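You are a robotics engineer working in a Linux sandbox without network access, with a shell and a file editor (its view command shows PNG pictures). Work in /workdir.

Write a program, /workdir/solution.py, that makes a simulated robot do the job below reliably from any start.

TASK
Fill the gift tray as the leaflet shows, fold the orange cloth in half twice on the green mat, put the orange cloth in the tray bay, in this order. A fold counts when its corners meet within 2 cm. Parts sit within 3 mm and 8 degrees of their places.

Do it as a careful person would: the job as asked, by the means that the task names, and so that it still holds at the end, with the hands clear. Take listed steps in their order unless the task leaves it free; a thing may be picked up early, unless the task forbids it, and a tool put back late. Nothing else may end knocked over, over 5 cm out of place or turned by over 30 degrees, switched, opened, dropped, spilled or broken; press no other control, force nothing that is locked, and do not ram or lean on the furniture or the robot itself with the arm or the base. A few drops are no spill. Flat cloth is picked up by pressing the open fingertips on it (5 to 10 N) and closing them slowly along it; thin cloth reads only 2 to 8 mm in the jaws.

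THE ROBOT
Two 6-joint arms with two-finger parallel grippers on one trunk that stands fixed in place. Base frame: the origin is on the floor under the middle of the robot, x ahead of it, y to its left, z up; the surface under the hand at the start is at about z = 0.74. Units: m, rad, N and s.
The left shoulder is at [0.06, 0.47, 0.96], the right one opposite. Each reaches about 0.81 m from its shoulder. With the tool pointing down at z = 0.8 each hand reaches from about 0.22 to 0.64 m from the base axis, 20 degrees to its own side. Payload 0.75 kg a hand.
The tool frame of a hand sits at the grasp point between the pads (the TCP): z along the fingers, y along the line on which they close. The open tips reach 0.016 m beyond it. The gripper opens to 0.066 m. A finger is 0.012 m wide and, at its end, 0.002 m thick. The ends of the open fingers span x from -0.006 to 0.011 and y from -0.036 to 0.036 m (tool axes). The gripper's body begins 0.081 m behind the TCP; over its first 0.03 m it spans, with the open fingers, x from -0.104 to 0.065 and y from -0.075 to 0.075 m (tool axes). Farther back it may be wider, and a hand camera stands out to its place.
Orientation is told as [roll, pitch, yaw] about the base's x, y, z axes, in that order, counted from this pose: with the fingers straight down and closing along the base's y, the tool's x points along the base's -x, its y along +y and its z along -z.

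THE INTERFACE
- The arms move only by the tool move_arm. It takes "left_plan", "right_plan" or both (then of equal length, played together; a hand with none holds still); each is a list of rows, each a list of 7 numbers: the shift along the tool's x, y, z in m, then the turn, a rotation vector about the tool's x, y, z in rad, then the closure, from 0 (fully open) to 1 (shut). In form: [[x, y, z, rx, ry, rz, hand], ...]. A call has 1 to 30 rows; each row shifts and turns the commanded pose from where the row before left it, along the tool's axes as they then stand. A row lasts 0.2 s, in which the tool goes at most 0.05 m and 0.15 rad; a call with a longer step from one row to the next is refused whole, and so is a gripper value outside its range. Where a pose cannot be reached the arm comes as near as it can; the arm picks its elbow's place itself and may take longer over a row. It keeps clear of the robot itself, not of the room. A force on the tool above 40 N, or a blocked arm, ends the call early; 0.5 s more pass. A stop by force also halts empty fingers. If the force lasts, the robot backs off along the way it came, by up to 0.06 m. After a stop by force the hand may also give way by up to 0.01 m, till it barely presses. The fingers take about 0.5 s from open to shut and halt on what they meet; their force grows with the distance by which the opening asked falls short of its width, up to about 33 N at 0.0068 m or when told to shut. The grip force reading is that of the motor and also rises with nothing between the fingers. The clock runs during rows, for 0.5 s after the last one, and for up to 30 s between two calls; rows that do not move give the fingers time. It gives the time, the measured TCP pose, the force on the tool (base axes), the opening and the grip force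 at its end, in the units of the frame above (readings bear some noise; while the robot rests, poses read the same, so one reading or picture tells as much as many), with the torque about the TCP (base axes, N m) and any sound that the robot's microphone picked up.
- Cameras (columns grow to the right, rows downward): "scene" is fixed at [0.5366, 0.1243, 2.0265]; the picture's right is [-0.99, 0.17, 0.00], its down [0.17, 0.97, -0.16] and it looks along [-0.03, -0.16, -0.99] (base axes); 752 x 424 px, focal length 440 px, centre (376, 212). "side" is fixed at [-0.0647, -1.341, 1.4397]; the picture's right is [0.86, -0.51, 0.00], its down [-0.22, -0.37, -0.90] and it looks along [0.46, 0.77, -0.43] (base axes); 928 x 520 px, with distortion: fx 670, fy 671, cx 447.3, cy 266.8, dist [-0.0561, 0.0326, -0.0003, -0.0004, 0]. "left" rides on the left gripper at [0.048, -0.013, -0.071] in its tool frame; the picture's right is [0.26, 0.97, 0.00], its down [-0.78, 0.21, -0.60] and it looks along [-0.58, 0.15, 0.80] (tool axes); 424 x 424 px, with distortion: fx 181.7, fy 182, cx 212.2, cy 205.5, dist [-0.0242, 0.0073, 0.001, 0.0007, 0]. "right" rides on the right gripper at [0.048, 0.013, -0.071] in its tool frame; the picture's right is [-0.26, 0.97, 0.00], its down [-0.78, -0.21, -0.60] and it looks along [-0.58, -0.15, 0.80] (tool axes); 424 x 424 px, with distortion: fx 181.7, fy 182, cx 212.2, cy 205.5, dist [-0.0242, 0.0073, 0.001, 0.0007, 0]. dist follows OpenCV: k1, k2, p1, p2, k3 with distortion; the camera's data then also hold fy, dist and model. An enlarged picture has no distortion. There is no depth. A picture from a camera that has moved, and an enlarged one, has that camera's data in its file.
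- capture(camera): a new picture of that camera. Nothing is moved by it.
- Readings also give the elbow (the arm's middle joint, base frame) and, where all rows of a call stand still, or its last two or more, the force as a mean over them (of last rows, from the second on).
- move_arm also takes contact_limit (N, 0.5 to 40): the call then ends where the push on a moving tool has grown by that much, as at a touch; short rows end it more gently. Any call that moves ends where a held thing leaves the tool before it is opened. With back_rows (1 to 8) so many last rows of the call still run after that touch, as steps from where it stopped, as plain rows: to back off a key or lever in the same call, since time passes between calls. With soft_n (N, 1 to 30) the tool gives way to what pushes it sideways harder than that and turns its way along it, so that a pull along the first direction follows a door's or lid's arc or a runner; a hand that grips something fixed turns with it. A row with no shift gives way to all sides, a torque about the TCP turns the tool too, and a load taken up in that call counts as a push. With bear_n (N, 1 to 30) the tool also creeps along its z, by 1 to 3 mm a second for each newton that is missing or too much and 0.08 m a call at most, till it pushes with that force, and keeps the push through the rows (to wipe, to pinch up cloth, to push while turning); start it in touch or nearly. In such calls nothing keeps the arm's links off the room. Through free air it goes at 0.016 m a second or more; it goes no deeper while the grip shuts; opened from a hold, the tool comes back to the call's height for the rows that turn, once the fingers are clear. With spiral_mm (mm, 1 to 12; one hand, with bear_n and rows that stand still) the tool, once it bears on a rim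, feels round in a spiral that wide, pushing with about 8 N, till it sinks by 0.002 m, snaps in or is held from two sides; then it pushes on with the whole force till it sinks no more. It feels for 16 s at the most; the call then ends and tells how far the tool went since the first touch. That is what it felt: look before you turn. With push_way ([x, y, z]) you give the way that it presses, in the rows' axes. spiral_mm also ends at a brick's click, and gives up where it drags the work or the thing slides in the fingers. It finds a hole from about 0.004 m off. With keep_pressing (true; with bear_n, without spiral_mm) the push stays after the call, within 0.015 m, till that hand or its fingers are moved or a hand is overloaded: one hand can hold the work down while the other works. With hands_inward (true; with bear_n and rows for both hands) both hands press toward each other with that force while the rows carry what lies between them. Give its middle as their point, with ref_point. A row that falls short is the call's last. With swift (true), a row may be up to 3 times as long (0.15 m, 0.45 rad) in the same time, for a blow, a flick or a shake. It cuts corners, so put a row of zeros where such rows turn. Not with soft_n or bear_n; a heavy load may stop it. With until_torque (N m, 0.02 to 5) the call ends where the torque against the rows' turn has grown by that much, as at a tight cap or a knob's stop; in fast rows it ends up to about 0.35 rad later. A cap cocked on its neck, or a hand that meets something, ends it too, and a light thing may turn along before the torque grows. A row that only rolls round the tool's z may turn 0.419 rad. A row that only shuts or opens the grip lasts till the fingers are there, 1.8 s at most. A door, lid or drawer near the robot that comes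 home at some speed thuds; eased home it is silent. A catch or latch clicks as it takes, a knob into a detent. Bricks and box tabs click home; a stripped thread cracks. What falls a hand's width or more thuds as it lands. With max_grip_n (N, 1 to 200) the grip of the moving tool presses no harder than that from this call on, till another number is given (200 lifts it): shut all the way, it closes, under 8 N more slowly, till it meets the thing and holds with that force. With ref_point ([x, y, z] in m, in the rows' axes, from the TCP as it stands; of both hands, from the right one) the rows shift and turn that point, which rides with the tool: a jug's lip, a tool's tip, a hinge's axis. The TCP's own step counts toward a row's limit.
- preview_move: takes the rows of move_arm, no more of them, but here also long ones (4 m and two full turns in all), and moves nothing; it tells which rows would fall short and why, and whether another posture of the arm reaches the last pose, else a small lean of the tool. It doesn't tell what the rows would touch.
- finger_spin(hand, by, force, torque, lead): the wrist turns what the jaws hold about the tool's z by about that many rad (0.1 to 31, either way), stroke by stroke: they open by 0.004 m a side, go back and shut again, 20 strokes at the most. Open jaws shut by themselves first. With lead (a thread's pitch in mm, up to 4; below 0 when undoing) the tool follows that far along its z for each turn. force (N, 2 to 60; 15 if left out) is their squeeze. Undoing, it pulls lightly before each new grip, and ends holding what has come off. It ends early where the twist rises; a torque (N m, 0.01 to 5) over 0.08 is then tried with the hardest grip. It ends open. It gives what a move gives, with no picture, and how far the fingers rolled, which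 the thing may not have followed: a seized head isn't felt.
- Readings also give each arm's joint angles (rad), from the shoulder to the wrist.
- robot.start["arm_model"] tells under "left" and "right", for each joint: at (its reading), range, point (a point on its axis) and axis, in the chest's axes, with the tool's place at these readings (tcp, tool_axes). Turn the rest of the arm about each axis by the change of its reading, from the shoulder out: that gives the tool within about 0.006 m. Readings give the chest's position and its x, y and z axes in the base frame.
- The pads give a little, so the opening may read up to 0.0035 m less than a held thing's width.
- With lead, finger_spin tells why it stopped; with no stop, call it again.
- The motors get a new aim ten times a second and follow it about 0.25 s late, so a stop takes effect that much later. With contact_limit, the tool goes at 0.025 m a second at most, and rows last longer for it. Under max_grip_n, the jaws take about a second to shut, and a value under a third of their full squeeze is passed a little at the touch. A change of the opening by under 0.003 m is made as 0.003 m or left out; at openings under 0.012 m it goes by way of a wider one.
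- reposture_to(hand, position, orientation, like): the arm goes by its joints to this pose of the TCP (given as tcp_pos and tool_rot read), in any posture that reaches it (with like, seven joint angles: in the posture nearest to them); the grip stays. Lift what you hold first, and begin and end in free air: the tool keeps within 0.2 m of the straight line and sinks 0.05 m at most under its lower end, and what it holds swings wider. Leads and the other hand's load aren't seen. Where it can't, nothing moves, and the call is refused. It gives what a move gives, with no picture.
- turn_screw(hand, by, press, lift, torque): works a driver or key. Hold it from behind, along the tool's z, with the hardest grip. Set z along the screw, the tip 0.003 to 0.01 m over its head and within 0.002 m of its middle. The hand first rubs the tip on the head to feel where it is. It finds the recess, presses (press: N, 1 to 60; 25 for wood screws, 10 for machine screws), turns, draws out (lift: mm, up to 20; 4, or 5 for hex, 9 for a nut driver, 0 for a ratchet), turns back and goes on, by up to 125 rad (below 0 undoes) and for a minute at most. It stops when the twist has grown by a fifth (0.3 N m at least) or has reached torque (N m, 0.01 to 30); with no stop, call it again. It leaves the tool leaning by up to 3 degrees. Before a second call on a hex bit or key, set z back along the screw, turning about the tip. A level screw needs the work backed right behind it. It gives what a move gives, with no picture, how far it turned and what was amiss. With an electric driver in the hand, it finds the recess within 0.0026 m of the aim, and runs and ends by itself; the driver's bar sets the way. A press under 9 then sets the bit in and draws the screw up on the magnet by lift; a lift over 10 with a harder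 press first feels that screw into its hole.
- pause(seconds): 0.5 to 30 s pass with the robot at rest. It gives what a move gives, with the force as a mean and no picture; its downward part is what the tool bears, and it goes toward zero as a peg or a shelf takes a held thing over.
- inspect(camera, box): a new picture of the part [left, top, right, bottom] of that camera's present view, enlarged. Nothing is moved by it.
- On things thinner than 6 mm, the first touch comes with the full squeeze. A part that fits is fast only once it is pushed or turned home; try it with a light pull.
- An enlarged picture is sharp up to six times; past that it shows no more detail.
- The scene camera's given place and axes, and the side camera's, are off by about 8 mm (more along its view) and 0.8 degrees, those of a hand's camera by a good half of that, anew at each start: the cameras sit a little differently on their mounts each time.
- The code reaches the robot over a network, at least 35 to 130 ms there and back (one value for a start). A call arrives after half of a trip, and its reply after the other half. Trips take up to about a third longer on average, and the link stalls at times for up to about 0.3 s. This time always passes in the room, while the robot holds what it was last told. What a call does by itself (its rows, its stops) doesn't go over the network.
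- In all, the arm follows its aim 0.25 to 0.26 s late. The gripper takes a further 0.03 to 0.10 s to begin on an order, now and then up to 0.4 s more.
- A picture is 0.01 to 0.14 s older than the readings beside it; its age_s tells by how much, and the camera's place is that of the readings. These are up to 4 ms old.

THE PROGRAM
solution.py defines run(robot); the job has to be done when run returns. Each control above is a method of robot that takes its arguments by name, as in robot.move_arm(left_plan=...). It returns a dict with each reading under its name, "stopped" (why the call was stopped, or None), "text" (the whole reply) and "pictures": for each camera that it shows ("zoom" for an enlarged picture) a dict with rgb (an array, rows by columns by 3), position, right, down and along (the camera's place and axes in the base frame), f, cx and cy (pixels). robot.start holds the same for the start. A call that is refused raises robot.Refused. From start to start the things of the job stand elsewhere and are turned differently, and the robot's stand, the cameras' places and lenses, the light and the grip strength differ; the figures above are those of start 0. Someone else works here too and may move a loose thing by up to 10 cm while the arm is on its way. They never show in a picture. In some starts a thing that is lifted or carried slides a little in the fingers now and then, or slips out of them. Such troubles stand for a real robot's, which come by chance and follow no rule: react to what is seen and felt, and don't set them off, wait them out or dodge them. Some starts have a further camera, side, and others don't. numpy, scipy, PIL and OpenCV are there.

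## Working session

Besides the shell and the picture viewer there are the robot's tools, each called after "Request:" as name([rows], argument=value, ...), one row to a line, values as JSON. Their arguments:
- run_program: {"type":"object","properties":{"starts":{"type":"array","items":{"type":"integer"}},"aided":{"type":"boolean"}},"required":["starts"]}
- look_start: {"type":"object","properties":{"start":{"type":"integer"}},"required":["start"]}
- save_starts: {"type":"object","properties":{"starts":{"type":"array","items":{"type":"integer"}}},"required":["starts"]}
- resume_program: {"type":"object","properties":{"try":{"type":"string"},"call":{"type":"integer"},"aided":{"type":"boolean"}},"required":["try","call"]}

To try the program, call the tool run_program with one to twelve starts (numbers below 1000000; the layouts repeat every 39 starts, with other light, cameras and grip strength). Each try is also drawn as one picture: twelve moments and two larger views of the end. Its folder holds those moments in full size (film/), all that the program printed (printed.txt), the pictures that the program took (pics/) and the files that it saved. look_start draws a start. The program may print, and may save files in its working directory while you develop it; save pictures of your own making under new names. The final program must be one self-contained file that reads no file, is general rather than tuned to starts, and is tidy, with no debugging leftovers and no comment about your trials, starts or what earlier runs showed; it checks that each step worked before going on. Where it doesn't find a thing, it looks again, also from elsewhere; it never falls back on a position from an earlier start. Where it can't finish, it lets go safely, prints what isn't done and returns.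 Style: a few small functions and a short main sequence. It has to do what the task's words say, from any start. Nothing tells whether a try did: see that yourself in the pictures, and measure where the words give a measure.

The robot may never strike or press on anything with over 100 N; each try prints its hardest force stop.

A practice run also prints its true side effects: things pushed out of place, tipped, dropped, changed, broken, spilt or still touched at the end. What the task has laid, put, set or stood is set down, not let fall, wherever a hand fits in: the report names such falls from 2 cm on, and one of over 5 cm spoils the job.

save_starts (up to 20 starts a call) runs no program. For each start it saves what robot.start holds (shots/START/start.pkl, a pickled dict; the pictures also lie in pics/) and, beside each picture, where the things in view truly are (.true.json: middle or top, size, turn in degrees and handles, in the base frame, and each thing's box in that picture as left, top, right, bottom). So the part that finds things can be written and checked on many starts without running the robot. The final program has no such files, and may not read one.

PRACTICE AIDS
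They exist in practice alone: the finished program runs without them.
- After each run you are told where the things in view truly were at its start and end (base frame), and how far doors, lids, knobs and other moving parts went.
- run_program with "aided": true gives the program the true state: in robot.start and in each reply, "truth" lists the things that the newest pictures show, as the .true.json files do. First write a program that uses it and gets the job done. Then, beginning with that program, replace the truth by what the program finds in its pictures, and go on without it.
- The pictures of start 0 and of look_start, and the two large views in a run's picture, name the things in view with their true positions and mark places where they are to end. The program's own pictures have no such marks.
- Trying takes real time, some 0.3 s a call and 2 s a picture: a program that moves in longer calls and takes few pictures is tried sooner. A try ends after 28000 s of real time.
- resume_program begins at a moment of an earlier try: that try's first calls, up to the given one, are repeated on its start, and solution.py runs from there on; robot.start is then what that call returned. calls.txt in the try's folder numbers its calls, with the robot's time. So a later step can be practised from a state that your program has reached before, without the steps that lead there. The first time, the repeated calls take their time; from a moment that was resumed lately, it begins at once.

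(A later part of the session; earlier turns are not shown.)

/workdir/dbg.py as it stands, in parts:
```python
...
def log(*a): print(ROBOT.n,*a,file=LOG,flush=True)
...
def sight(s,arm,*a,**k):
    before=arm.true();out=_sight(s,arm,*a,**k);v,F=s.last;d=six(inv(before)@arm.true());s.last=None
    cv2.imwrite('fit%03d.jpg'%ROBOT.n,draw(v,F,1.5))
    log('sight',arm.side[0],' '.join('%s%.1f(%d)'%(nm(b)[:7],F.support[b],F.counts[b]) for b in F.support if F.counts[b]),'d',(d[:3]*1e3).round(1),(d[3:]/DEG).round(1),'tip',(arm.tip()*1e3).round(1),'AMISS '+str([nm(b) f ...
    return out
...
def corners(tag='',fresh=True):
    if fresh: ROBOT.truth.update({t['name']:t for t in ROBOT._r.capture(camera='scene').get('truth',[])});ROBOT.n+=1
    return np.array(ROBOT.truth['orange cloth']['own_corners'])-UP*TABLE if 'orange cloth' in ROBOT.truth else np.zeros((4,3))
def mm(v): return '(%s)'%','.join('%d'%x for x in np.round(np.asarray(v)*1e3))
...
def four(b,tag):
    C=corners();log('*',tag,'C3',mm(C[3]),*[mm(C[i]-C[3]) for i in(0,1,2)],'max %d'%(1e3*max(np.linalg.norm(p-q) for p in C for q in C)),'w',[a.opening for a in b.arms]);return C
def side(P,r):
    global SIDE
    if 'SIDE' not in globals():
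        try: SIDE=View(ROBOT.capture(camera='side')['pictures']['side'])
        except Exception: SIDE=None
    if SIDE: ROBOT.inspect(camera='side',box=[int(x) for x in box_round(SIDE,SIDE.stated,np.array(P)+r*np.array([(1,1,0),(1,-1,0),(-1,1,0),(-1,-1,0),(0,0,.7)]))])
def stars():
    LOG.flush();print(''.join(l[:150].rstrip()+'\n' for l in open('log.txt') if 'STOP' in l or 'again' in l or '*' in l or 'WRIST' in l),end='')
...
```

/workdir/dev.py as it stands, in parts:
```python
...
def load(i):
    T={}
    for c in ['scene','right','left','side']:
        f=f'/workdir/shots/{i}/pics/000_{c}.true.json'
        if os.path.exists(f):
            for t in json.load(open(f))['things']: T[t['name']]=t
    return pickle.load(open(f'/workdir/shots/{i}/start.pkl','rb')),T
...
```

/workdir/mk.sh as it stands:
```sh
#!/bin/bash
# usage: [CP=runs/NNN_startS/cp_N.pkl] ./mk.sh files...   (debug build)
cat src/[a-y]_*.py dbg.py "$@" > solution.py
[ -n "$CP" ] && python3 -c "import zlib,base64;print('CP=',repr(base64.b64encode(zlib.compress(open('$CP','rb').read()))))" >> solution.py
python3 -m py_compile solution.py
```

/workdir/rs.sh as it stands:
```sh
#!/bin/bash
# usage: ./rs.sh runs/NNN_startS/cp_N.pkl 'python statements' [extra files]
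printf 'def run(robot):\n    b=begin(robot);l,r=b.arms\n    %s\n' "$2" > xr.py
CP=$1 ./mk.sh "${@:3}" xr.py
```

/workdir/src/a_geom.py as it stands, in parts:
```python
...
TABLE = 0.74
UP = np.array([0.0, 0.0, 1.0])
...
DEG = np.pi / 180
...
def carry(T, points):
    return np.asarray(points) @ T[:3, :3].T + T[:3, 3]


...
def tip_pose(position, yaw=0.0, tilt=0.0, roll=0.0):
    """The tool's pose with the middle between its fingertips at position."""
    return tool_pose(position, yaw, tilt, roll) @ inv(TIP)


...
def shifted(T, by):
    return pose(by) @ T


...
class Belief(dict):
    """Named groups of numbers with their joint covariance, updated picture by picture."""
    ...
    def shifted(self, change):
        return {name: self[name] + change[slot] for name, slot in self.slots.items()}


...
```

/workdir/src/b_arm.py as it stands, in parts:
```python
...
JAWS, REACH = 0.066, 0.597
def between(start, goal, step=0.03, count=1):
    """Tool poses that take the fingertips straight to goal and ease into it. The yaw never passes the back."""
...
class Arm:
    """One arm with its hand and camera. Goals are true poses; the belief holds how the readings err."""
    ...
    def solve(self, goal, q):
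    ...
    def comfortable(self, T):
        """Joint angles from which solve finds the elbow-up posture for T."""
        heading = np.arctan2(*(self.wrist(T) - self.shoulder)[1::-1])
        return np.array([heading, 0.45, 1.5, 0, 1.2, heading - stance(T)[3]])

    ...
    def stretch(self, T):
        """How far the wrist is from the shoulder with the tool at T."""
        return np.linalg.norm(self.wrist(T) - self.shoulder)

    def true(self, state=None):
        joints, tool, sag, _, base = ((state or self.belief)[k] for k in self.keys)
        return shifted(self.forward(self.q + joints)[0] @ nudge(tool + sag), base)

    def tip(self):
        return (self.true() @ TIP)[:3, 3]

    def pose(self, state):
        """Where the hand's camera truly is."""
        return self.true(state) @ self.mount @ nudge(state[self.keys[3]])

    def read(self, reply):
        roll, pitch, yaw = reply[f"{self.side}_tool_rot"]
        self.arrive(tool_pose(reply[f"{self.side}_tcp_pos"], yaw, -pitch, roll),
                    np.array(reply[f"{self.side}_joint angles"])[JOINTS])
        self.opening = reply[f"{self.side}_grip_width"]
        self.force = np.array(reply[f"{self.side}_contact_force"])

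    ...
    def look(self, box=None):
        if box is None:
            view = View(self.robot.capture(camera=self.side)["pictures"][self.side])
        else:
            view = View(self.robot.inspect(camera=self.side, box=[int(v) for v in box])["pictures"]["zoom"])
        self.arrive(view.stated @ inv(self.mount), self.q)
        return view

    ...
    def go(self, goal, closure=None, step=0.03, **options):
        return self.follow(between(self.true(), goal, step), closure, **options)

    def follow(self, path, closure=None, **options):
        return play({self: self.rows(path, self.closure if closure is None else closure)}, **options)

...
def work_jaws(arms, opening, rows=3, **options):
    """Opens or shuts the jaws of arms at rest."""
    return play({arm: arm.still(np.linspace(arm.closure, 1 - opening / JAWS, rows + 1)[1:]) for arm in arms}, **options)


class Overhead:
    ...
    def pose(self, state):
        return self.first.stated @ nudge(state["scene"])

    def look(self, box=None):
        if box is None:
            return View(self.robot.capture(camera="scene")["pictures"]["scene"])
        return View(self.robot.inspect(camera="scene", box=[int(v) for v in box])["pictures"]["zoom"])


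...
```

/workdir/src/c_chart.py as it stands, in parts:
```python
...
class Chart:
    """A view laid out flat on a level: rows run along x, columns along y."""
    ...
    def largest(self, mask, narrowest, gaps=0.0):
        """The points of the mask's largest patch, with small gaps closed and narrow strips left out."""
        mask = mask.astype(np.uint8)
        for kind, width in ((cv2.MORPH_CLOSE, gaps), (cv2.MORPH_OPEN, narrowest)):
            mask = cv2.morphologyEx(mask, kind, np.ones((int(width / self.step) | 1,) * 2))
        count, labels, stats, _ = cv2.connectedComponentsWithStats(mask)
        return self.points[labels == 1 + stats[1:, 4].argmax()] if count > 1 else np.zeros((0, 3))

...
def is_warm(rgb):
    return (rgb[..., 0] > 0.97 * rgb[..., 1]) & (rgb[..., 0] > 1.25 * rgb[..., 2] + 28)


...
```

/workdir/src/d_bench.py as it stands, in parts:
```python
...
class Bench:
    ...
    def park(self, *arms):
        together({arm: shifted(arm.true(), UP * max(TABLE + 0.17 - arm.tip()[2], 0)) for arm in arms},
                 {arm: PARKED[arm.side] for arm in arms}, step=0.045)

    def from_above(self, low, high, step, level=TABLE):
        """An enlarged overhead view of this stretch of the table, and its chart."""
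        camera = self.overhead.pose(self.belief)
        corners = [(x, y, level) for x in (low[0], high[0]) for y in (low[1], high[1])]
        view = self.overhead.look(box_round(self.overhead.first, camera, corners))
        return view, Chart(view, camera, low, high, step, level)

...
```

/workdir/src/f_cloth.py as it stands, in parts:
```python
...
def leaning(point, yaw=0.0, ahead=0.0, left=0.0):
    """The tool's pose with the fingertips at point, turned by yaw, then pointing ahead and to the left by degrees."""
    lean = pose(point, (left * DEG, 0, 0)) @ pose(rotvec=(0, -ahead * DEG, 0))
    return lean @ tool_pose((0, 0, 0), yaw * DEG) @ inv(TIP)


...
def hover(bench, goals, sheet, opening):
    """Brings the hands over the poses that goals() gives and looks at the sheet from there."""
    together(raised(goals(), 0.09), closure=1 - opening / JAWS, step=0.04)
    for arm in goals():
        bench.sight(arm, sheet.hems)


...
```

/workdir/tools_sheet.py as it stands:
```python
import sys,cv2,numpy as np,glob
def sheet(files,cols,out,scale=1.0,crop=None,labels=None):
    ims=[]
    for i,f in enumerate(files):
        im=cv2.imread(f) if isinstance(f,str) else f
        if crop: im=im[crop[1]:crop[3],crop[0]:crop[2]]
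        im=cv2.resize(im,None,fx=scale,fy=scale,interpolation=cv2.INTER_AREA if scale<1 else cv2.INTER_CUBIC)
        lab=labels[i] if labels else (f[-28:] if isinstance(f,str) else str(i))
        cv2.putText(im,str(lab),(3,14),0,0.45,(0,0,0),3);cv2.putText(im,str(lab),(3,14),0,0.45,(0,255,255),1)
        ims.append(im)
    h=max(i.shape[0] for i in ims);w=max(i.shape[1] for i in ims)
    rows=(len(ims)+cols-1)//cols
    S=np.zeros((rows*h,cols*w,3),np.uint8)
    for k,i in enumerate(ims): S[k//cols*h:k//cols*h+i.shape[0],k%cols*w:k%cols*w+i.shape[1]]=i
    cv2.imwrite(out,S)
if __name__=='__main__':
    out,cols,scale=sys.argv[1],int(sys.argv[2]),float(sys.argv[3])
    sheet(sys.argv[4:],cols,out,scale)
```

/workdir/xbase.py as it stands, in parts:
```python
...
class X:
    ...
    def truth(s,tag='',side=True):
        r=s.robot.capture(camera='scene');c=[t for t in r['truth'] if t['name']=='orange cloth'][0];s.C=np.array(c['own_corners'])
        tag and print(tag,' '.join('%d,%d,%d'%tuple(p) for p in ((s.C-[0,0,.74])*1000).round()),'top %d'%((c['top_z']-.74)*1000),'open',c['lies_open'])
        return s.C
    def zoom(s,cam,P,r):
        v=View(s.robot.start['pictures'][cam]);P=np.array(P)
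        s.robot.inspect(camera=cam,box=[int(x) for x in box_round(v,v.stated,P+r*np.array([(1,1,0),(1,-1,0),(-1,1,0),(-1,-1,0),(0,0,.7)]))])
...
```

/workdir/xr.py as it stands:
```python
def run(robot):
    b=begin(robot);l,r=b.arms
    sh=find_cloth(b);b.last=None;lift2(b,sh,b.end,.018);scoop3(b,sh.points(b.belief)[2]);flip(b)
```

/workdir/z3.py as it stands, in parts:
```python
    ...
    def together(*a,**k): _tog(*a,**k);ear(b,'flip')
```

```bash
cd /workdir; cat sp.py fs.py; ls runs | tail -8; ls runs/093_start1 runs/093_start1/pics | head -60; cat runs/093_start1/printed.txt runs/094_start1/printed.txt
```

```text
import sys
from tools_sheet import *
run=sys.argv[1];h=int(sys.argv[2]);cols=int(sys.argv[3]);pat=sys.argv[4];sel=sys.argv[5] if len(sys.argv)>5 else ':'
if run=='-': run=sorted(glob.glob('runs/*'))[-1][5:8]
fs=[]
for d in sorted(glob.glob(f'runs/{run}*')):
    z=sorted(f for p in pat.split('+') for f in glob.glob(d+f'/pics/*{p}.png')+glob.glob(d+f'/{p}*.png'))
    fs+=[z[i] for i in eval(sel) if -len(z)<=i<len(z)] if ',' in sel else eval('z[%s]'%sel)
ims=[]
for f in fs:
    i=cv2.imread(f);k=min(h/i.shape[0],1.45*h/i.shape[1]);ims.append(cv2.resize(i,None,fx=k,fy=k,interpolation=cv2.INTER_AREA))
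sheet(ims,cols,'tmp/a.png',1,labels=[f[14:].replace('/pics','').replace('.png','') for f in fs]);print(len(fs))
import sys
from tools_sheet import *
# fs.py START|- HEIGHT COLS n n n ... (fit pictures; p12 = pics/012_*)
d=sorted(glob.glob('runs/*_start'+sys.argv[1].replace('-','*')) if '_' not in sys.argv[1] else glob.glob('runs/'+sys.argv[1]))[-1];h=int(sys.argv[2]);fs=[]
for a in sys.argv[4:]:
    if ':' in a:
        lo,hi=map(int,a.split(':'));fs+=[f for f in sorted(glob.glob(d+'/*.jpg'),key=lambda f:f[-7:]) if lo<=int(f[-7:-4])<=hi]
    elif a[0]=='p': fs+=glob.glob(d+'/pics/%03d_*.png'%int(a[1:]))
    elif a[0]=='z': fs+=[sorted(glob.glob(d+'/pics/*zoom.png'))[int(a[1:])]]
    else: fs+=glob.glob(d+'/*%03d.jpg'%int(a))
ims=[]
for f in fs:
    i=cv2.imread(f);k=min(h/i.shape[0],1.45*h/i.shape[1]);ims.append(cv2.resize(i,None,fx=k,fy=k,interpolation=cv2.INTER_AREA))
sheet(ims,int(sys.argv[3]),'tmp/a.png',1,labels=[f.split('/')[-1][:-4] for f in fs])
087_start27
088_start27
089_start26
090_start1
091_start1
092_start1
093_start1
094_start1
runs/093_start1:
calls.txt
film
film.png
fit205.jpg
fit208.jpg
log.txt
pics
printed.txt
solution.py

runs/093_start1/pics:
240_right.json
240_right.png
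241_right.json
241_right.png
243_right.json
243_right.png
244_right.json
244_right.png
245_scene.json
245_scene.png
247_scene.json
247_scene.png
248_side.json
248_side.png
249_zoom.json
249_zoom.png
251_scene.json
251_scene.png
252_zoom.json
252_zoom.png
254_scene.json
254_scene.png
255_zoom.json
255_zoom.png
257_scene.json
257_scene.png
258_zoom.json
258_zoom.png
262_right.json
262_right.png
263_scene.json
263_scene.png
265_right.json
265_right.png
266_scene.json
266_scene.png
268_scene.json
268_scene.png
269_zoom.json
269_zoom.png
274_scene.json
274_scene.png
275_zoom.json
275_zoom.png
277_scene.json
277_scene.png
278_zoom.json
278_zoom.png
pred (-18,-4,-7) p (1,-6,-7) q (0,-6,-7) tri (0,-7,-5) C2 (-7,-11,-1) z (15,14)
before tip (380,-69,4) C1 (-35,31,11) C2 (-42,20,10) 0.0661 [-5.  -4.7  4.1]
under tip (380,-26,4) C1 (-35,-12,11) C2 (-42,-23,11) 0.0661 [-5.8 -5.2  3.3]
across tip (365,-27,2) C1 (-20,-12,13) C2 (-27,-22,13) 0.0658 [ 7.8  5.  -5.9]
shut tip (354,-16,17) C1 (-13,-20,16) C2 (-20,-26,20) 0.0017 [1.1 2.4 3.3]
span 0.09470069248436591
seen (14,6) seen (14,6) laid tip (333,40,22) C1 (-16,4,14) C2 (-26,3,9) 0.0017 [ -3.1 -14.5   4.4]
untwisted tip (328,47,13) C1 (-7,2,17) C2 (-20,1,17) 0.0017 [ -8.6 -16.7   1.5]
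open tip (327,47,11) C1 (-13,11,15) C2 (-26,9,12) 0.0196 [ 6.2 11.5 -1.4]
swept tip (329,76,13) C1 (-14,-4,-11) C2 (-28,-8,-11) 0.0196 [ -7.4 -14.8   3.6]
fell (-13,25) (-27,21)
247 WRIST right 69 0.62 [-40. -22. 124.  -0.  78. -40.]
249 * FOLD2 C3 (305,60,0) (6,7,1) (10,12,2) (-4,8,2) max 15 w [0.0199, 0.0196]
end (467,4,740) far right (-8,-23,0) near (-148,-46,0)
0.0017
pred (-1,-2,-5) p (6,-4,-5) q (5,-4,-5) tri (5,-5,-3) C2 (-2,-9,0) z (13,13)
shut tip (343,-17,17) C1 (-18,-18,14) C2 (-20,-26,16) 0.0017 [1.1 2.6 3. ]
span 0.11802695986279568
seen False seen (15,8) [-13.4   8.3   6.4] (8,-5,2)
fell (-18,27) (-28,18)
242 * FOLD2 C3 (333,89,0) (9,15,0) (-24,-9,6) (-34,-18,3) max 54 w [0.0092, 0.0199]
```

View /workdir/start0/pics/000_side.png

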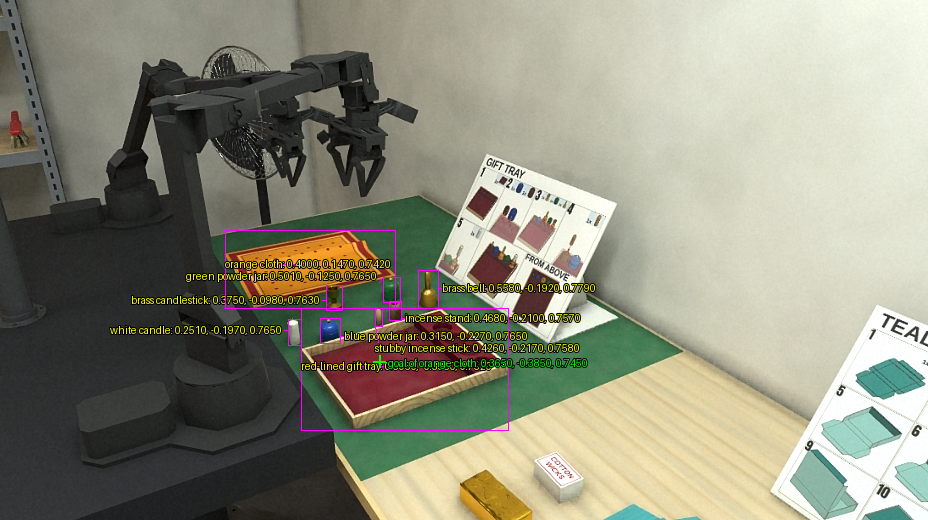

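```bash
cd /workdir; python3 - <<'E'
from tools_sheet import *
fs=sorted(glob.glob('runs/093_start1/pics/*zoom.png'))[-6:]+sorted(glob.glob('runs/094_start1/pics/*zoom.png'))[-6:]
ims=[]
for f in fs:
    i=cv2.imread(f);k=min(300/i.shape[0],1.45*300/i.shape[1]);ims.append(cv2.resize(i,None,fx=k,fy=k,interpolation=cv2.INTER_AREA))
sheet(ims,4,'tmp/a.png',1,labels=[f[5:].replace('/pics','') for f in fs])
E
```

```text
(no output)
```

View /workdir/tmp/a.png

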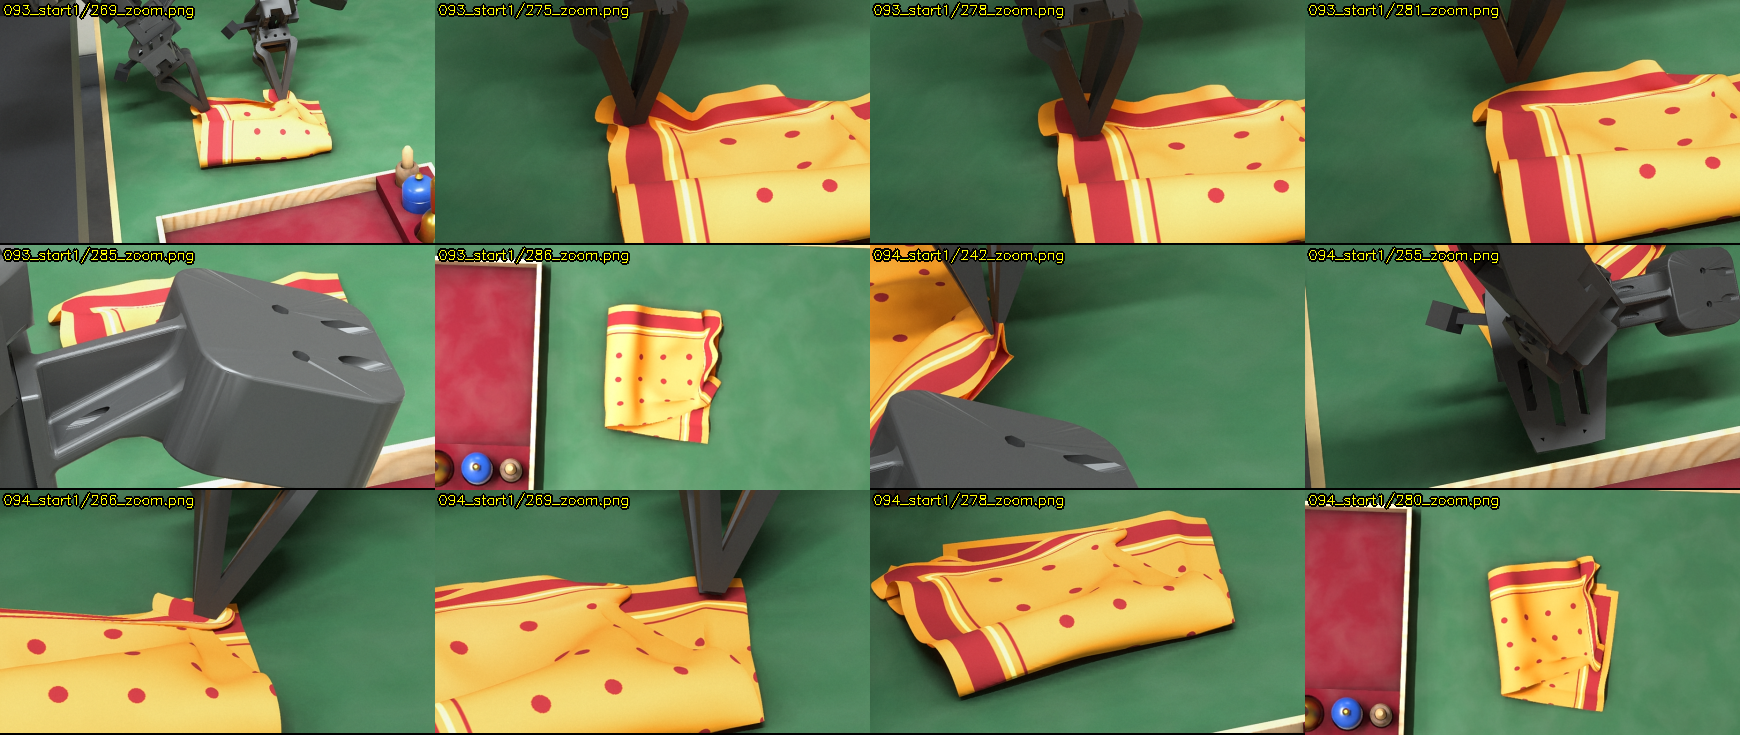

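```bash
cd /workdir; python3 - <<'E'
import json,glob
f=sorted(glob.glob('shots/1/pics/*scene*.true.json'))[0]
for t in json.load(open(f)) if isinstance(json.load(open(f)),list) else json.load(open(f))['things']:
    if 'cloth' in t['name']: print(t)
E
ls runs/093_start1/film; cat runs/093_start1/log.txt | cut -c1-200 | tail -20; cat tools_sheet.py
```

```text
{'name': 'orange cloth', 'centre': [0.484, 0.206, 0.742], 'corners': [[0.661, 0.363, 0.74], [0.321, 0.377, 0.74], [0.307, 0.048, 0.74], [0.647, 0.033, 0.74]], 'top_z': 0.757, 'own_corners': [[0.321, 0.377, 0.74], [0.307, 0.048, 0.74], [0.647, 0.033, 0.74], [0.661, 0.363, 0.74]], 'lies_open': 1.0, 'box': [437, 208, 543, 322]}
00_310s.png
01_318s.png
02_321s.png
03_324s.png
04_328s.png
05_339s.png
06_341s.png
07_342s.png
08_352s.png
09_355s.png
10_362s.png
11_363s.png
218 ARM r tip (365,-7,768) str 0.427 aim 0.426 q [ 43.  42. 102.  98.  37. -41.] real [ 43.  42. 102.  98.  37. -41.] bias [ 0.5 -1.2 -0.   0.3  0.4  0.1] []
221 ARM r tip (354,-16,757) str 0.416 aim 0.415 q [ 42.  43. 105. 103.  39. -47.] real [ 42.  43. 105. 103.  39. -47.] bias [-0.  -0.8 -0.2  0.1 -0.1 -0.1] []
224 ARM r tip (310,-135,895) str 0.402 aim 0.403 q [ 63.  11. 108. -23.  56.  76.] real [ 63.  11. 108. -23.  56.  76.] bias [-0.2 -0.7 -0.5  0.5  0.3 -0.7] []
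224 ARM l tip (400,-137,902) str 0.575 aim 0.577 q [51. 52. 48. 40. 50. 39.] real [51. 52. 48. 40. 50. 39.] bias [-0.4 -0.8 -0.5  0.2  0.1 -0. ] []
226 ARM r tip (325,-12,778) str 0.545 aim 0.548 q [ 72.  53.  63. -33.  78.  79.] real [ 72.  53.  63. -32.  78.  79.] bias [ 0.4 -0.6 -1.   0.2  0.4 -0.4] []
226 ARM l tip (416,-8,773) str 0.491 aim 0.491 q [41. 47. 83. 63. 37.  0.] real [41. 47. 83. 63. 36.  0.] bias [-0.6 -1.6 -0.3 -0.1  0.4  0.3] []
229 ARM r tip (331,24,770) str 0.571 aim 0.574 q [ 73.  60.  50. -32.  80.  77.] real [ 73.  60.  50. -32.  80.  77.] bias [ 0.4 -0.6 -1.   0.1  0.2 -0. ] []
229 ARM l tip (425,25,771) str 0.477 aim 0.476 q [37. 45. 87. 66. 38. -7.] real [37. 45. 87. 66. 38. -7.] bias [-0.4 -1.7 -0.   0.2 -0.3  0. ] []
232 ARM r tip (333,40,762) str 0.577 aim 0.579 q [ 73.  63.  47. -31.  78.  79.] real [ 73.  62.  47. -31.  78.  79.] bias [ 0.5 -0.7 -0.8  0.3  0.4 -0.4] []
232 ARM l tip (427,41,763) str 0.466 aim 0.466 q [ 36.  45.  91.  70.  37. -12.] real [ 36.  45.  91.  70.  37. -12.] bias [-0.4 -1.4 -0.5 -0.5  0.3  1. ] []
235 ARM l tip (431,45,764) str 0.465 aim 0.466 q [ 36.  44.  91.  70.  36. -12.] real [ 36.  44.  91.  70.  36. -12.] bias [ 0.1 -1.2 -0.8 -0.7  0.6  1.1] []
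236 ARM l tip (429,46,812) str 0.465 aim 0.466 q [36. 38. 91. 62. 40. -2.] real [36. 38. 91. 62. 40. -2.] bias [ 0.2 -1.3 -0.6  0.1 -0.2  0. ] []
237 ARM l tip (248,449,984) str 0.303 aim 0.308 q [  5. -32. 131.   5.  81. -22.] real [  5. -32. 131.   5.  81. -22.] bias [-0.5  0.2 -1.4 -0.1  1.3 -0.2] []
238 ARM r tip (328,47,753) str 0.595 aim 0.596 q [62. 67. 33.  1. 85. 62.] real [62. 67. 33.  1. 85. 62.] bias [ 0.1 -0.9 -0.3  0.4 -0.  -0.1] []
241 ARM r tip (327,47,751) str 0.595 aim 0.596 q [62. 67. 33.  1. 85. 62.] real [62. 67. 33.  1. 85. 62.] bias [ 0.1 -0.9 -0.7  0.2  0.4 -0.1] []
244 ARM r tip (329,76,753) str 0.598 aim 0.598 q [62. 68. 30.  4. 80. 62.] real [62. 69. 30.  4. 80. 62.] bias [-0.1 -1.4  0.5  0.2 -0.4 -0. ] []
247 ARM r tip (326,71,795) str 0.597 aim 0.596 q [62. 64. 31.  4. 85. 62.] real [62. 64. 31.  4. 85. 62.] bias [-0.1 -2.3  0.8  0.1 -0.5 -0.1] []
247 WRIST right 69 0.62 [-40. -22. 124.  -0.  78. -40.]
248 ARM r tip (229,-617,984) str 0.330 aim 0.335 q [-41. -24. 125.   2.  80. -41.] real [-41. -24. 125.   3.  80. -41.] bias [ 0.8 -0.1 -0.7 -0.1 -0.2  1. ] []
249 * FOLD2 C3 (305,60,0) (6,7,1) (10,12,2) (-4,8,2) max 15 w [0.0199, 0.0196]
import sys,cv2,numpy as np,glob
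def sheet(files,cols,out,scale=1.0,crop=None,labels=None):
    ims=[]
    for i,f in enumerate(files):
        im=cv2.imread(f) if isinstance(f,str) else f
        if crop: im=im[crop[1]:crop[3],crop[0]:crop[2]]
        im=cv2.resize(im,None,fx=scale,fy=scale,interpolation=cv2.INTER_AREA if scale<1 else cv2.INTER_CUBIC)
        lab=labels[i] if labels else (f[-28:] if isinstance(f,str) else str(i))
        cv2.putText(im,str(lab),(3,14),0,0.45,(0,0,0),3);cv2.putText(im,str(lab),(3,14),0,0.45,(0,255,255),1)
        ims.append(im)
    h=max(i.shape[0] for i in ims);w=max(i.shape[1] for i in ims)
    rows=(len(ims)+cols-1)//cols
    S=np.zeros((rows*h,cols*w,3),np.uint8)
    for k,i in enumerate(ims): S[k//cols*h:k//cols*h+i.shape[0],k%cols*w:k%cols*w+i.shape[1]]=i
    cv2.imwrite(out,S)
if __name__=='__main__':
    out,cols,scale=sys.argv[1],int(sys.argv[2]),float(sys.argv[3])
    sheet(sys.argv[4:],cols,out,scale)
```

```bash
cd /workdir; cat dev.py | head -40; cat z5.py
```

```text
import json,pickle,numpy as np,cv2,glob,os
from tools_sheet import sheet
def load(i):
    T={}
    for c in ['scene','right','left','side']:
        f=f'/workdir/shots/{i}/pics/000_{c}.true.json'
        if os.path.exists(f):
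            for t in json.load(open(f))['things']: T[t['name']]=t
    return pickle.load(open(f'/workdir/shots/{i}/start.pkl','rb')),T
def pic(f):
    p=json.load(open(f.replace('.png','.json')))
    for k in ['position','right','down','along','dist']:
        if k in p: p[k]=np.array(p[k],float)
    p['rgb']=cv2.imread(f)[:,:,::-1].copy()
    return p
def proj(p,P):
    d=np.asarray(P,float)-p['position']
    z=d@p['along'];x=(d@p['right'])/z;y=(d@p['down'])/z
    if 'dist' in p:
        k1,k2,p1,p2,k3=p['dist'];r=x*x+y*y;g=1+r*(k1+r*(k2+r*k3))
        x,y=x*g+2*p1*x*y+p2*(r+2*x*x),y*g+p1*(r+2*y*y)+2*p2*x*y
    return np.stack([p['cx']+p['f']*x,p['cy']+p.get('fy',p['f'])*y],-1)
def rect(p,o,u,v,w,h):
    U,V=np.meshgrid(np.arange(w),np.arange(h))
    uv=proj(p,np.asarray(o)+U[...,None]*np.asarray(u)+V[...,None]*np.asarray(v)).astype(np.float32)
    return cv2.remap(p['rgb'][:,:,::-1].copy(),uv[...,0]-.5,uv[...,1]-.5,cv2.INTER_CUBIC)
NAMES={'incense stand':'stand','blue powder jar':'blue jar','brass bell':'bell','green powder jar':'green jar','brass candlestick':'candlestick','white candle':'candle','stubby incense stick':'stick'}
_play=play
def play(plans,**o):
    out=_play(plans,**o)
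    for a in plans:
        t=a.reply['text'];extra=[l for l in t.split('\n') if 'short' in l or 'reach' in l or 'clear' in l]
        log('ARM',a.side[0],'tip',mm(a.tip()),'str %.3f'%a.stretch(a.forward(a.q)[0]),'aim %.3f'%a.stretch(a.forward(a.aim)[0]),'q',np.round(a.q/DEG),'real',np.round(np.array(a.reply[a.side+'_joint angles'])[JOINTS]/DEG),'bias',((a.aim-a.q-a.slack)/DEG).round(1),str(extra)[:200])
    return out
```

```bash
cd /workdir; cat > off.py <<'E'
import pickle,numpy as np
exec(open('src/a_geom.py').read());exec(open('src/b_arm.py').read());exec(open('src/c_chart.py').read());exec(open('src/d_bench.py').read());exec(open('src/e_parts.py').read());exec(open('src/f_cloth.py').read())
np.set_printoptions(suppress=True,linewidth=200,precision=3)
class R: start=pickle.load(open('shots/1/start.pkl','rb'))
B=Belief();L,Rr=[Arm(R,B,s) for s in('left','right')]
def boxp(x,y,z): return np.array([(a,b,c) for a in np.linspace(*x,7) for b in np.linspace(*y,7) for c in np.linspace(*z,5)])
BODY=np.vstack([boxp((-.028,.028),(-.075,.075),(-.081,-.115)),boxp((-.104,.035),(-.04,.04),(-.081,-.111)),boxp((-.13,.035),(-.04,.04),(-.11,-.17)),boxp((.035,.07),(-.03,.03),(-.06,-.1)),boxp((-.025,.025),(-.042,.042),(-.04,-.081))])
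def check(l,r):
    a,b=carry(l,BODY),carry(r,BODY);q=[arm.solve(T,arm.comfortable(T)) for arm,T in((L,l),(Rr,r))]
    print('gap %d low %d %d stretch %.3f %.3f'%(1e3*np.linalg.norm(a[:,None]-b[None],axis=-1).min(),1e3*(a[:,2].min()-TABLE),1e3*(b[:,2].min()-TABLE),L.stretch(l),Rr.stretch(r)),np.round(q[0]/DEG)[3:],np.round(q[1]/DEG)[3:])
E
python3 - <<'E'
exec(open('off.py').read())
span=.118
for x,y,h,sd,pitch,yaw,back,ls in[(.31,-.135,.155,-2,22,0,0,-45),(.324,-.108,.115,-5,30,-15,0,-42),(.324,-.058,.07,-15,33,-40,0,-32),(.324,-.008,.04,-20,36,-65,-5,-24),(.324,.011,.03,-17,36,-80,-10,-22),(.324,.026,.022,-14,36,-90,-10,-20),(.324,.026,.022,-14,30,-90,-10,-20),(.324,.026,.022,-14,30,0,-25,-35)]:
    check(leaning((x+span,y,TABLE+h),yaw,back,ls),leaning((x,y,TABLE+h),0,pitch,sd))
E
```

```text
gap 26 low 165 198 stretch 0.592 0.407 [34. 54. 38.] [-25.  55.  76.]
gap 31 low 126 145 stretch 0.583 0.419 [35. 51. 18.] [-38.  53.  89.]
gap 14 low 93 89 stretch 0.567 0.484 [27. 51. -6.] [-40.  65.  88.]
gap 22 low 74 51 stretch 0.563 0.541 [ 24.  59. -32.] [-41.  75.  85.]
gap 34 low 65 43 stretch 0.568 0.551 [ 25.  65. -49.] [-41.  74.  85.]
gap 36 low 60 37 stretch 0.562 0.557 [ 24.  59. 175.] [-40.  72.  87.]
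gap 21 low 60 47 stretch 0.562 0.565 [ 24.  59. 175.] [-34.  74.  81.]
gap 57 low 30 47 stretch 0.582 0.565 [43. 78. 14.] [-34.  74.  81.]
```

```bash
cd /workdir; sed -i "s/'w',\[a.opening for a in b.arms\]);return C\ndef side/XX/" dbg.py; python3 - <<'E'
s=open('dbg.py').read()
s=s.replace("""for p in C for q in C)),'w',[a.opening for a in b.arms]);return C""","""for p in C for q in C)),'open',ROBOT.truth.get('orange cloth',{}).get('lies_open'),'w',[a.opening for a in b.arms]);return C""")
open('dbg.py','w').write(s)
E
cat > w1.py <<'E'
def outmost(bench, guess, way):
    """The cloth's corner that points this way, as the right hand's camera shows it on the level of guess, or None."""
    arm = bench.right
    chart = Chart(arm.look(), arm.pose(bench.belief), guess - 0.07, guess + 0.07, 0.001, guess[2])
    points = chart.largest(is_warm(chart.rgb), 0.003)
    if len(points) > 300:
        corner = points[np.argmax(points @ way)]
        if chart.seen[np.linalg.norm(chart.points - corner, axis=-1) < 0.005].all():
            return corner
def lift2(b,sheet,end,out=.012,inn=0,opening=.036):
    arm,end=b.left,np.r_[end[:2],TABLE]+(out,inn,0)
    arm.go(leaning(end+(0,0.1,0.1),0,0,-10),step=0.045)
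    hover(b,lambda:{arm:leaning(end,90,0,-20)},sheet,opening)
    arm.go(leaning(end+UP*0.019,90,0,-20),step=0.015);arm.go(leaning(end+UP*0.007,90,0,-20),step=0.004)
    work_jaws([arm],0,8)
    arm.go(leaning(end+(-0.025,0.01,0.08),90,0,-20),step=0.012)
def scoop3(b,corner,dx=.014,deep=.02,h=.005):
    arm=b.right;corner=corner+(.008,0,.008)
    def low_finger(x,y,z,opening=JAWS): return tip_pose((corner[0]+x,corner[1]+y,TABLE+z),roll=52*DEG)@pose((0,opening/2,0))
    R=[]
    for k,(x,y,z) in enumerate(((0,-.06,.06),(.055,-.04,.035))):
        arm.go(low_finger(x,y,z),0,step=(.04,.015)[k]);b.sight(arm)
        p=outmost(b,corner,(-1,-1,0));e=arm.pose(b.belief)[:3,3];R.append((p,(e-p)/(e-p)[2]))
    (p,u),(q,v)=R;dz=(q-p)@(u-v)/((u-v)@(u-v)+.04);C=corners()+UP*TABLE
    log('* pred',mm(corner-C[1]),'tri',mm((p+q+dz*(u+v))/2-C[1]),'C2',mm(C[2]-C[1]),'z',mm(C[1:3,2]-TABLE))
    corner=(p+q+dz*(u+v))/2
    arm.go(low_finger(0.035,-0.025,h),step=0.005)
    arm.follow(between(arm.true(),low_finger(0.035,deep,h),0.008))
    arm.go(low_finger(dx,deep,h),step=0.008)
    shares=np.r_[np.linspace(.1,1,10),1,1]
    arm.follow([low_finger(dx,deep+0.005*t,h+0.008*t,JAWS*(1-t)) for t in shares],shares)
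def flip(b,dx=.014,short=.026,low=.012,sweep=.03,more=0):
    left,right=b.arms
    def hands(x,y,height,sd,ahead,yaw,back,left_side,rise=0.0,more=0):
        return {right:leaning((x,y,TABLE+height),0,ahead,sd),left:leaning((x+np.sqrt(span**2-rise**2)+more,y,TABLE+height+rise),yaw,back,left_side)}
    span=np.linalg.norm(left.tip()-right.tip());log('* span %.3f'%span);x,y=right.tip()[:2];corner=np.array([0.31,0.052,TABLE+.002])
    together(hands((x+.31)/2,y-0.015,0.065,28,-3,65,0,-35,.04),hands(.31,(y-0.135)/2,0.12,8,8,30,0,-42,.02),hands(.31,-0.135,0.155,-2,22,0,0,-45),step=0.012)
    b.robot.pause(seconds=2);side([right.tip()+(.06,0,-.1)],.12)
    together(*[hands(corner[0]+dx,corner[1]-s,*r) for s,*r in((0.16,0.115,-5,30,-15,0,-42),(0.11,0.07,-15,35,-40,-4,-34),(0.06,0.04,-20,36,-65,-7,-25))],step=0.012)
    side([right.tip()+(.06,0,-.02)],.09)
    for s,*r in((short+.015,0.03,-17,36,-80,-10,-22),(short,0.022,-14,36,-90,-10,-20)):
        seen=outmost(b,corner,(-1,1,0));corner=corner if seen is None else seen
        C=corners();log('* C3',mm(C[3][:2]),'seen',seen is not None and mm((seen-C[3])[:2]))
        together(hands(corner[0]+dx,corner[1]-s,*r,more=more),step=0.012)
    p=left.tip();side([p-UP*.02],.07)
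    work_jaws([left],0.02,2);side([p-UP*.02],.07)
    left.go(shifted(left.true(),UP*.05),step=.01);b.park(left);log('* C3',mm(corners()[3][:2]))
    at=np.r_[corner[:2]+(dx,-short+.005),TABLE+low];right.go(leaning(at,0,0,-4),step=.008);t=right.tip()
    work_jaws([right],0.02,3)
    right.go(leaning(at+(0,sweep,0),0,0,6),step=.008)
    right.go(leaning(at+(0,sweep-.02,.05),0,0,6),step=.01);b.park(right);C=four(b,'FOLD2');side([C[3]+(.07,-.07,TABLE)],.09);log('* fell',mm((C[1]-t)[:2]),mm((C[2]-t)[:2]));b.from_above((.24,-.17),(.52,.14),.01);stars()
E
./rs.sh runs/081_start1/cp_195.pkl "sh=find_cloth(b);b.last=None;lift2(b,sh,b.end,.018);scoop3(b,sh.points(b.belief)[2]);cp(b,'scooped');flip(b)" w1.py
```

```text
(no output)
```

Request:
resume_program(try="081_start1", call=195, aided=true)

```text
start 1: the program ran to its end; ended at 358 s after 45 calls; force stops 0; side effects: none; picture: runs/095_start1/film.png
truly, at the start (base frame, m): incense stand middle [0.493, -0.096, 0.757], turned 58.0 degrees; blue powder jar middle [0.398, -0.11, 0.765], turned -89.0 degrees; brass bell middle [0.353, -0.034, 0.779], turned 152.0 degrees; green powder jar middle [0.579, -0.018, 0.765], turned -121.0 degrees; brass candlestick middle [0.477, -0.012, 0.763], turned -71.0 degrees; white candle middle [0.261, -0.127, 0.765], turned -165.0 degrees; stubby incense stick middle [0.26, -0.024, 0.758], turned -95.0 degrees; orange cloth middle [0.484, 0.206, 0.742], its own corners [[0.321, 0.377, 0.74], [0.307, 0.048, 0.74], [0.647, 0.033, 0.74], [0.661, 0.363, 0.74]], 100% lying open; green mat top [0.547, 0.02, 0.74], turned -90.0 degrees; tray bay top [0.365, -0.285, 0.745], turned -90.0 degrees; red-lined gift tray middle [0.396, -0.285, 0.752], turned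 -90.0 degrees
truly, at the end (base frame, m): incense stand middle [0.511, -0.191, 0.769], turned 57.0 degrees; blue powder jar middle [0.511, -0.232, 0.777], turned -80.0 degrees; brass bell middle [0.513, -0.283, 0.791], turned 151.0 degrees; green powder jar middle [0.511, -0.331, 0.777], turned 148.0 degrees; brass candlestick middle [0.512, -0.377, 0.775], turned -56.0 degrees; white candle middle [0.513, -0.377, 0.807], turned -166.0 degrees; stubby incense stick middle [0.512, -0.191, 0.792], turned -96.0 degrees; orange cloth middle [0.371, 0.021, 0.748], its own corners [[0.294, 0.083, 0.741], [0.294, 0.093, 0.749], [0.282, 0.066, 0.741], [0.288, 0.068, 0.74]], 21% lying open; green mat top [0.547, 0.02, 0.74], turned -90.0 degrees; tray bay top [0.365, -0.285, 0.745], turned -90.0 degrees; gold parcel middle [0.337, -0.675, 0.757], turned -85.0 degrees; wick packet middle [0.447, -0.675, 0.755], turned -93.0 degrees; teal box lid flap middle [0.412, -0.783, 0.741], turned to 0.0 degrees (shut 90.0, open 0.0); teal box left lid wing middle [0.276, -0.896, 0.741], turned to 0.0 degrees (shut 90.0, open 0.0); teal box lid middle [0.412, -0.899, 0.741], turned to 0.0 degrees (shut 90.0, open 0.0)
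truly, parts that move: teal box lid flap turns from 90 (shut) to 0 (open) degrees: 0 at the start, 0 to 0 on the way, 0 at the end; teal box left lid wing turns from 90 (shut) to 0 (open) degrees: 0 at the start, 0 to 0 on the way, 0 at the end; teal box lid turns from 90 (shut) to 0 (open) degrees: 0 at the start, 0 to 0 on the way, 0 at the end
210 * pred (-2,-1,-1) tri (4,-5,-3) C2 (-4,-8,1) z (9,10)
214 * span 0.117
222 * C3 (292,63) seen False
225 * C3 (291,63) seen (17,10)
232 * C3 (289,65)
238 * FOLD2 C3 (288,68,0) (6,15,1) (6,25,9) (-6,-2,1) max 30 open 0.21 w [0.0196, 0.0204]
239 * fell (-14,34) (-26,7)
```

```bash
cd /workdir; python3 sp.py - 300 3 zoom -6:
```

```text
6
```

View /workdir/tmp/a.png

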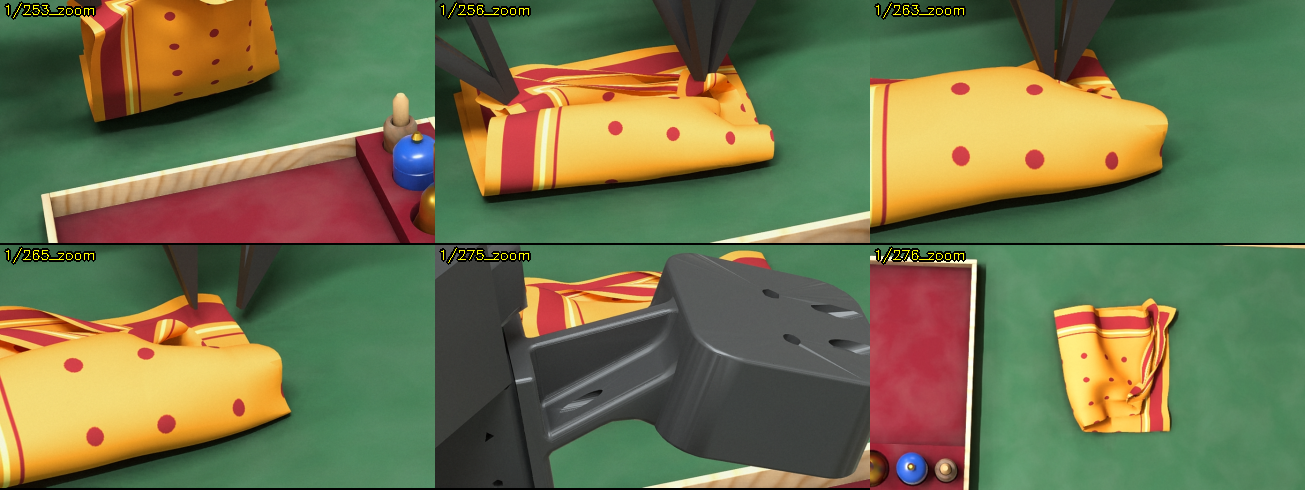

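```bash
cd /workdir; python3 - <<'E'
exec(open('off.py').read())
c=np.array([.325,-.04,0])
def lf(x,y,z,o=JAWS): return tip_pose((c[0]+x,c[1]+y,TABLE+z),roll=52*DEG)@pose((0,o/2,0))
for ls in(-20,-30):
  l=leaning((.46,.014,TABLE+.08),-90,0,ls)
  for r in(lf(0,-.06,.06),lf(.055,-.04,.035),lf(.035,.02,.005)): check(l,r)
span=.118
for x,y,h,sd,pitch,yaw,back,ls,rise in[(.325,-.03,.065,28,15,-90,0,-35,.04),(.31,-.075,.12,8,30,-90,0,-42,.02),(.31,-.135,.155,-2,36,-90,0,-45,0),(.324,-.108,.115,-5,36,-90,-3,-42,0),(.324,-.058,.07,-15,36,-90,-6,-34,0),(.324,-.008,.04,-20,36,-90,-8,-28,0),(.324,.026,.022,-14,36,-90,-10,-35,0)]:
    check(leaning((x+np.sqrt(span**2-rise**2),y,TABLE+h+rise),yaw,back,ls),leaning((x,y,TABLE+h),0,pitch,sd))
E
```

```text
gap 84 low 126 87 stretch 0.559 0.347 [ 14.  55. 175.] [ 96.  38. -45.]
gap 47 low 126 62 stretch 0.559 0.403 [ 14.  55. 175.] [ 90.  39. -39.]
gap 46 low 126 32 stretch 0.559 0.430 [ 14.  55. 175.] [ 97.  34. -40.]
gap 103 low 113 87 stretch 0.534 0.347 [ 27.  47. 175.] [ 96.  38. -45.]
gap 72 low 113 62 stretch 0.534 0.403 [ 27.  47. 175.] [ 90.  39. -39.]
gap 55 low 113 32 stretch 0.534 0.430 [ 27.  47. 175.] [ 97.  34. -40.]
gap 18 low 129 88 stretch 0.538 0.403 [ 31.  44. 175.] [ 5. 14. 57.]
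gap 24 low 152 148 stretch 0.551 0.406 [ 35.  43. 175.] [-39.  42.  98.]
gap 38 low 162 177 stretch 0.592 0.381 [ 31.  45. 175.] [-45.  53.  96.]
gap 30 low 126 135 stretch 0.590 0.409 [ 34.  49. 175.] [-46.  53.  97.]
gap 27 low 93 84 stretch 0.577 0.479 [ 32.  53. 175.] [-44.  64.  91.]
gap 32 low 72 51 stretch 0.561 0.541 [ 30.  54. 175.] [-41.  75.  85.]
gap 37 low 41 37 stretch 0.531 0.557 [ 43.  52. 175.] [-40.  72.  87.]
```

```bash
cd /workdir; python3 - <<'E'
exec(open('off.py').read())
span=.118
for x,y,h,sd,pitch,yaw,back,ls,rise in[(.325,-.03,.065,28,-3,-90,0,-45,.04),(.325,-.03,.065,28,-3,-70,0,-45,.04),(.315,-.05,.09,18,3,-70,0,-48,.03),(.31,-.075,.12,8,10,-70,0,-50,.02),(.31,-.075,.12,12,20,-90,0,-48,.02),(.31,-.11,.14,5,25,-90,0,-48,.01),(.325,-.03,.065,45,30,-90,0,-35,.04),(.325,-.05,.09,35,40,-90,0,-35,.03),(.31,-.075,.12,15,40,-90,0,-42,.02)]:
    check(leaning((x+np.sqrt(span**2-rise**2),y,TABLE+h+rise),yaw,back,ls),leaning((x,y,TABLE+h),0,pitch,sd))
E
```

```text
gap 28 low 112 94 stretch 0.515 0.441 [ 51.  40. 175.] [35. 36. 23.]
gap 22 low 108 94 stretch 0.516 0.441 [ 52.  41. -61.] [35. 36. 23.]
gap 14 low 117 130 stretch 0.519 0.438 [ 55.  41. -62.] [12. 40. 47.]
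gap 4 low 133 166 stretch 0.533 0.439 [ 54.  41. -58.] [-6. 49. 64.]
gap 6 low 142 156 stretch 0.537 0.408 [ 48.  40. 175.] [-20.  38.  79.]
gap 10 low 152 178 stretch 0.565 0.397 [ 41.  42. 175.] [-29.  46.  84.]
gap 72 low 129 62 stretch 0.538 0.346 [ 31.  44. 175.] [ 24. -23.  48.]
gap 65 low 144 86 stretch 0.556 0.348 [ 27.  47. 175.] [-110.   28.  175.]
gap 56 low 152 127 stretch 0.551 0.375 [ 35.  43. 175.] [-63.  38. 126.]
```

```bash
cd /workdir; ls runs/095_start1/cp*; tail -3 runs/095_start1/calls.txt | cut -c1-100; python3 - <<'E'
s=open('w1.py').read()
s=s.replace("(0.16,0.115,-5,30,-15,0,-42),(0.11,0.07,-15,35,-40,-4,-34),(0.06,0.04,-20,36,-65,-7,-25)","(0.16,0.115,-5,30,10,0,-42),(0.11,0.07,-15,35,40,-4,-34),(0.06,0.04,-20,36,70,-7,-28)")
s=s.replace("0.03,-17,36,-80,-10,-22),(short,0.022,-14,36,-90,-10,-20)","0.03,-17,36,85,-10,-28),(short,0.022,-14,36,90,-10,-28)")
s=s.replace("    left.go(shifted(left.true(),UP*.05),step=.01);","    left.go(shifted(left.true(),(.01,.035,-.005)),step=.008);side([p-UP*.02],.07);left.go(shifted(left.true(),UP*.05),step=.01);")
s=s.replace("work_jaws([left],0.02,2);side([p-UP*.02],.07)","work_jaws([left],0.012,2)").replace("side([right.tip()+(.06,0,-.1)],.12)","side([right.tip()+(.06,0,-.04)],.1)")
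s=s.replace("side([C[3]+(.07,-.07,TABLE)],.09);log","log")
open('w1.py','w').write(s)
E
./rs.sh $(ls runs/095_start1/cp*) "flip(b)" w1.py
```

```text
runs/095_start1/cp_214.pkl
238 357.8 s capture
239 357.9 s inspect
240 358.0 s inspect
```

Request:
resume_program(try="095_start1", call=214, aided=true)

```text
start 1: the program ran to its end; ended at 361 s after 26 calls; force stops 0; side effects: none; picture: runs/096_start1/film.png
truly, at the start (base frame, m): incense stand middle [0.493, -0.096, 0.757], turned 58.0 degrees; blue powder jar middle [0.398, -0.11, 0.765], turned -89.0 degrees; brass bell middle [0.353, -0.034, 0.779], turned 152.0 degrees; green powder jar middle [0.579, -0.018, 0.765], turned -121.0 degrees; brass candlestick middle [0.477, -0.012, 0.763], turned -71.0 degrees; white candle middle [0.261, -0.127, 0.765], turned -165.0 degrees; stubby incense stick middle [0.26, -0.024, 0.758], turned -95.0 degrees; orange cloth middle [0.484, 0.206, 0.742], its own corners [[0.321, 0.377, 0.74], [0.307, 0.048, 0.74], [0.647, 0.033, 0.74], [0.661, 0.363, 0.74]], 100% lying open; green mat top [0.547, 0.02, 0.74], turned -90.0 degrees; tray bay top [0.365, -0.285, 0.745], turned -90.0 degrees; red-lined gift tray middle [0.396, -0.285, 0.752], turned -90.0 degrees
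truly, at the end (base frame, m): incense stand middle [0.511, -0.191, 0.769], turned 57.0 degrees; blue powder jar middle [0.511, -0.232, 0.777], turned -80.0 degrees; brass bell middle [0.513, -0.283, 0.791], turned 151.0 degrees; green powder jar middle [0.511, -0.331, 0.777], turned 148.0 degrees; brass candlestick middle [0.512, -0.377, 0.775], turned -56.0 degrees; white candle middle [0.513, -0.377, 0.807], turned -166.0 degrees; stubby incense stick middle [0.512, -0.191, 0.792], turned -96.0 degrees; orange cloth middle [0.37, 0.007, 0.746], its own corners [[0.298, 0.081, 0.741], [0.296, 0.077, 0.743], [0.295, 0.066, 0.743], [0.291, 0.068, 0.74]], 22% lying open; green mat top [0.547, 0.02, 0.74], turned -90.0 degrees; tray bay top [0.365, -0.285, 0.745], turned -90.0 degrees; gold parcel middle [0.337, -0.675, 0.757], turned -85.0 degrees; wick packet middle [0.447, -0.675, 0.755], turned -93.0 degrees; teal box lid flap middle [0.412, -0.783, 0.741], turned to 0.0 degrees (shut 90.0, open 0.0); teal box left lid wing middle [0.276, -0.896, 0.741], turned to 0.0 degrees (shut 90.0, open 0.0); teal box lid middle [0.412, -0.899, 0.741], turned to 0.0 degrees (shut 90.0, open 0.0)
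truly, parts that move: teal box lid flap turns from 90 (shut) to 0 (open) degrees: 0 at the start, 0 to 0 on the way, 0 at the end; teal box left lid wing turns from 90 (shut) to 0 (open) degrees: 0 at the start, 0 to 0 on the way, 0 at the end; teal box lid turns from 90 (shut) to 0 (open) degrees: 0 at the start, 0 to 0 on the way, 0 at the end
214 * span 0.117
222 * C3 (293,66) seen False
225 * C3 (293,67) seen (15,7)
233 * C3 (292,66)
239 * FOLD2 C3 (291,68,0) (7,13,1) (5,9,3) (4,-2,3) max 15 open 0.22 w [0.0123, 0.0204]
239 * fell (-28,23) (-29,12)
```

```bash
cd /workdir; python3 sp.py - 330 3 zoom -5:
```

```text
5
```

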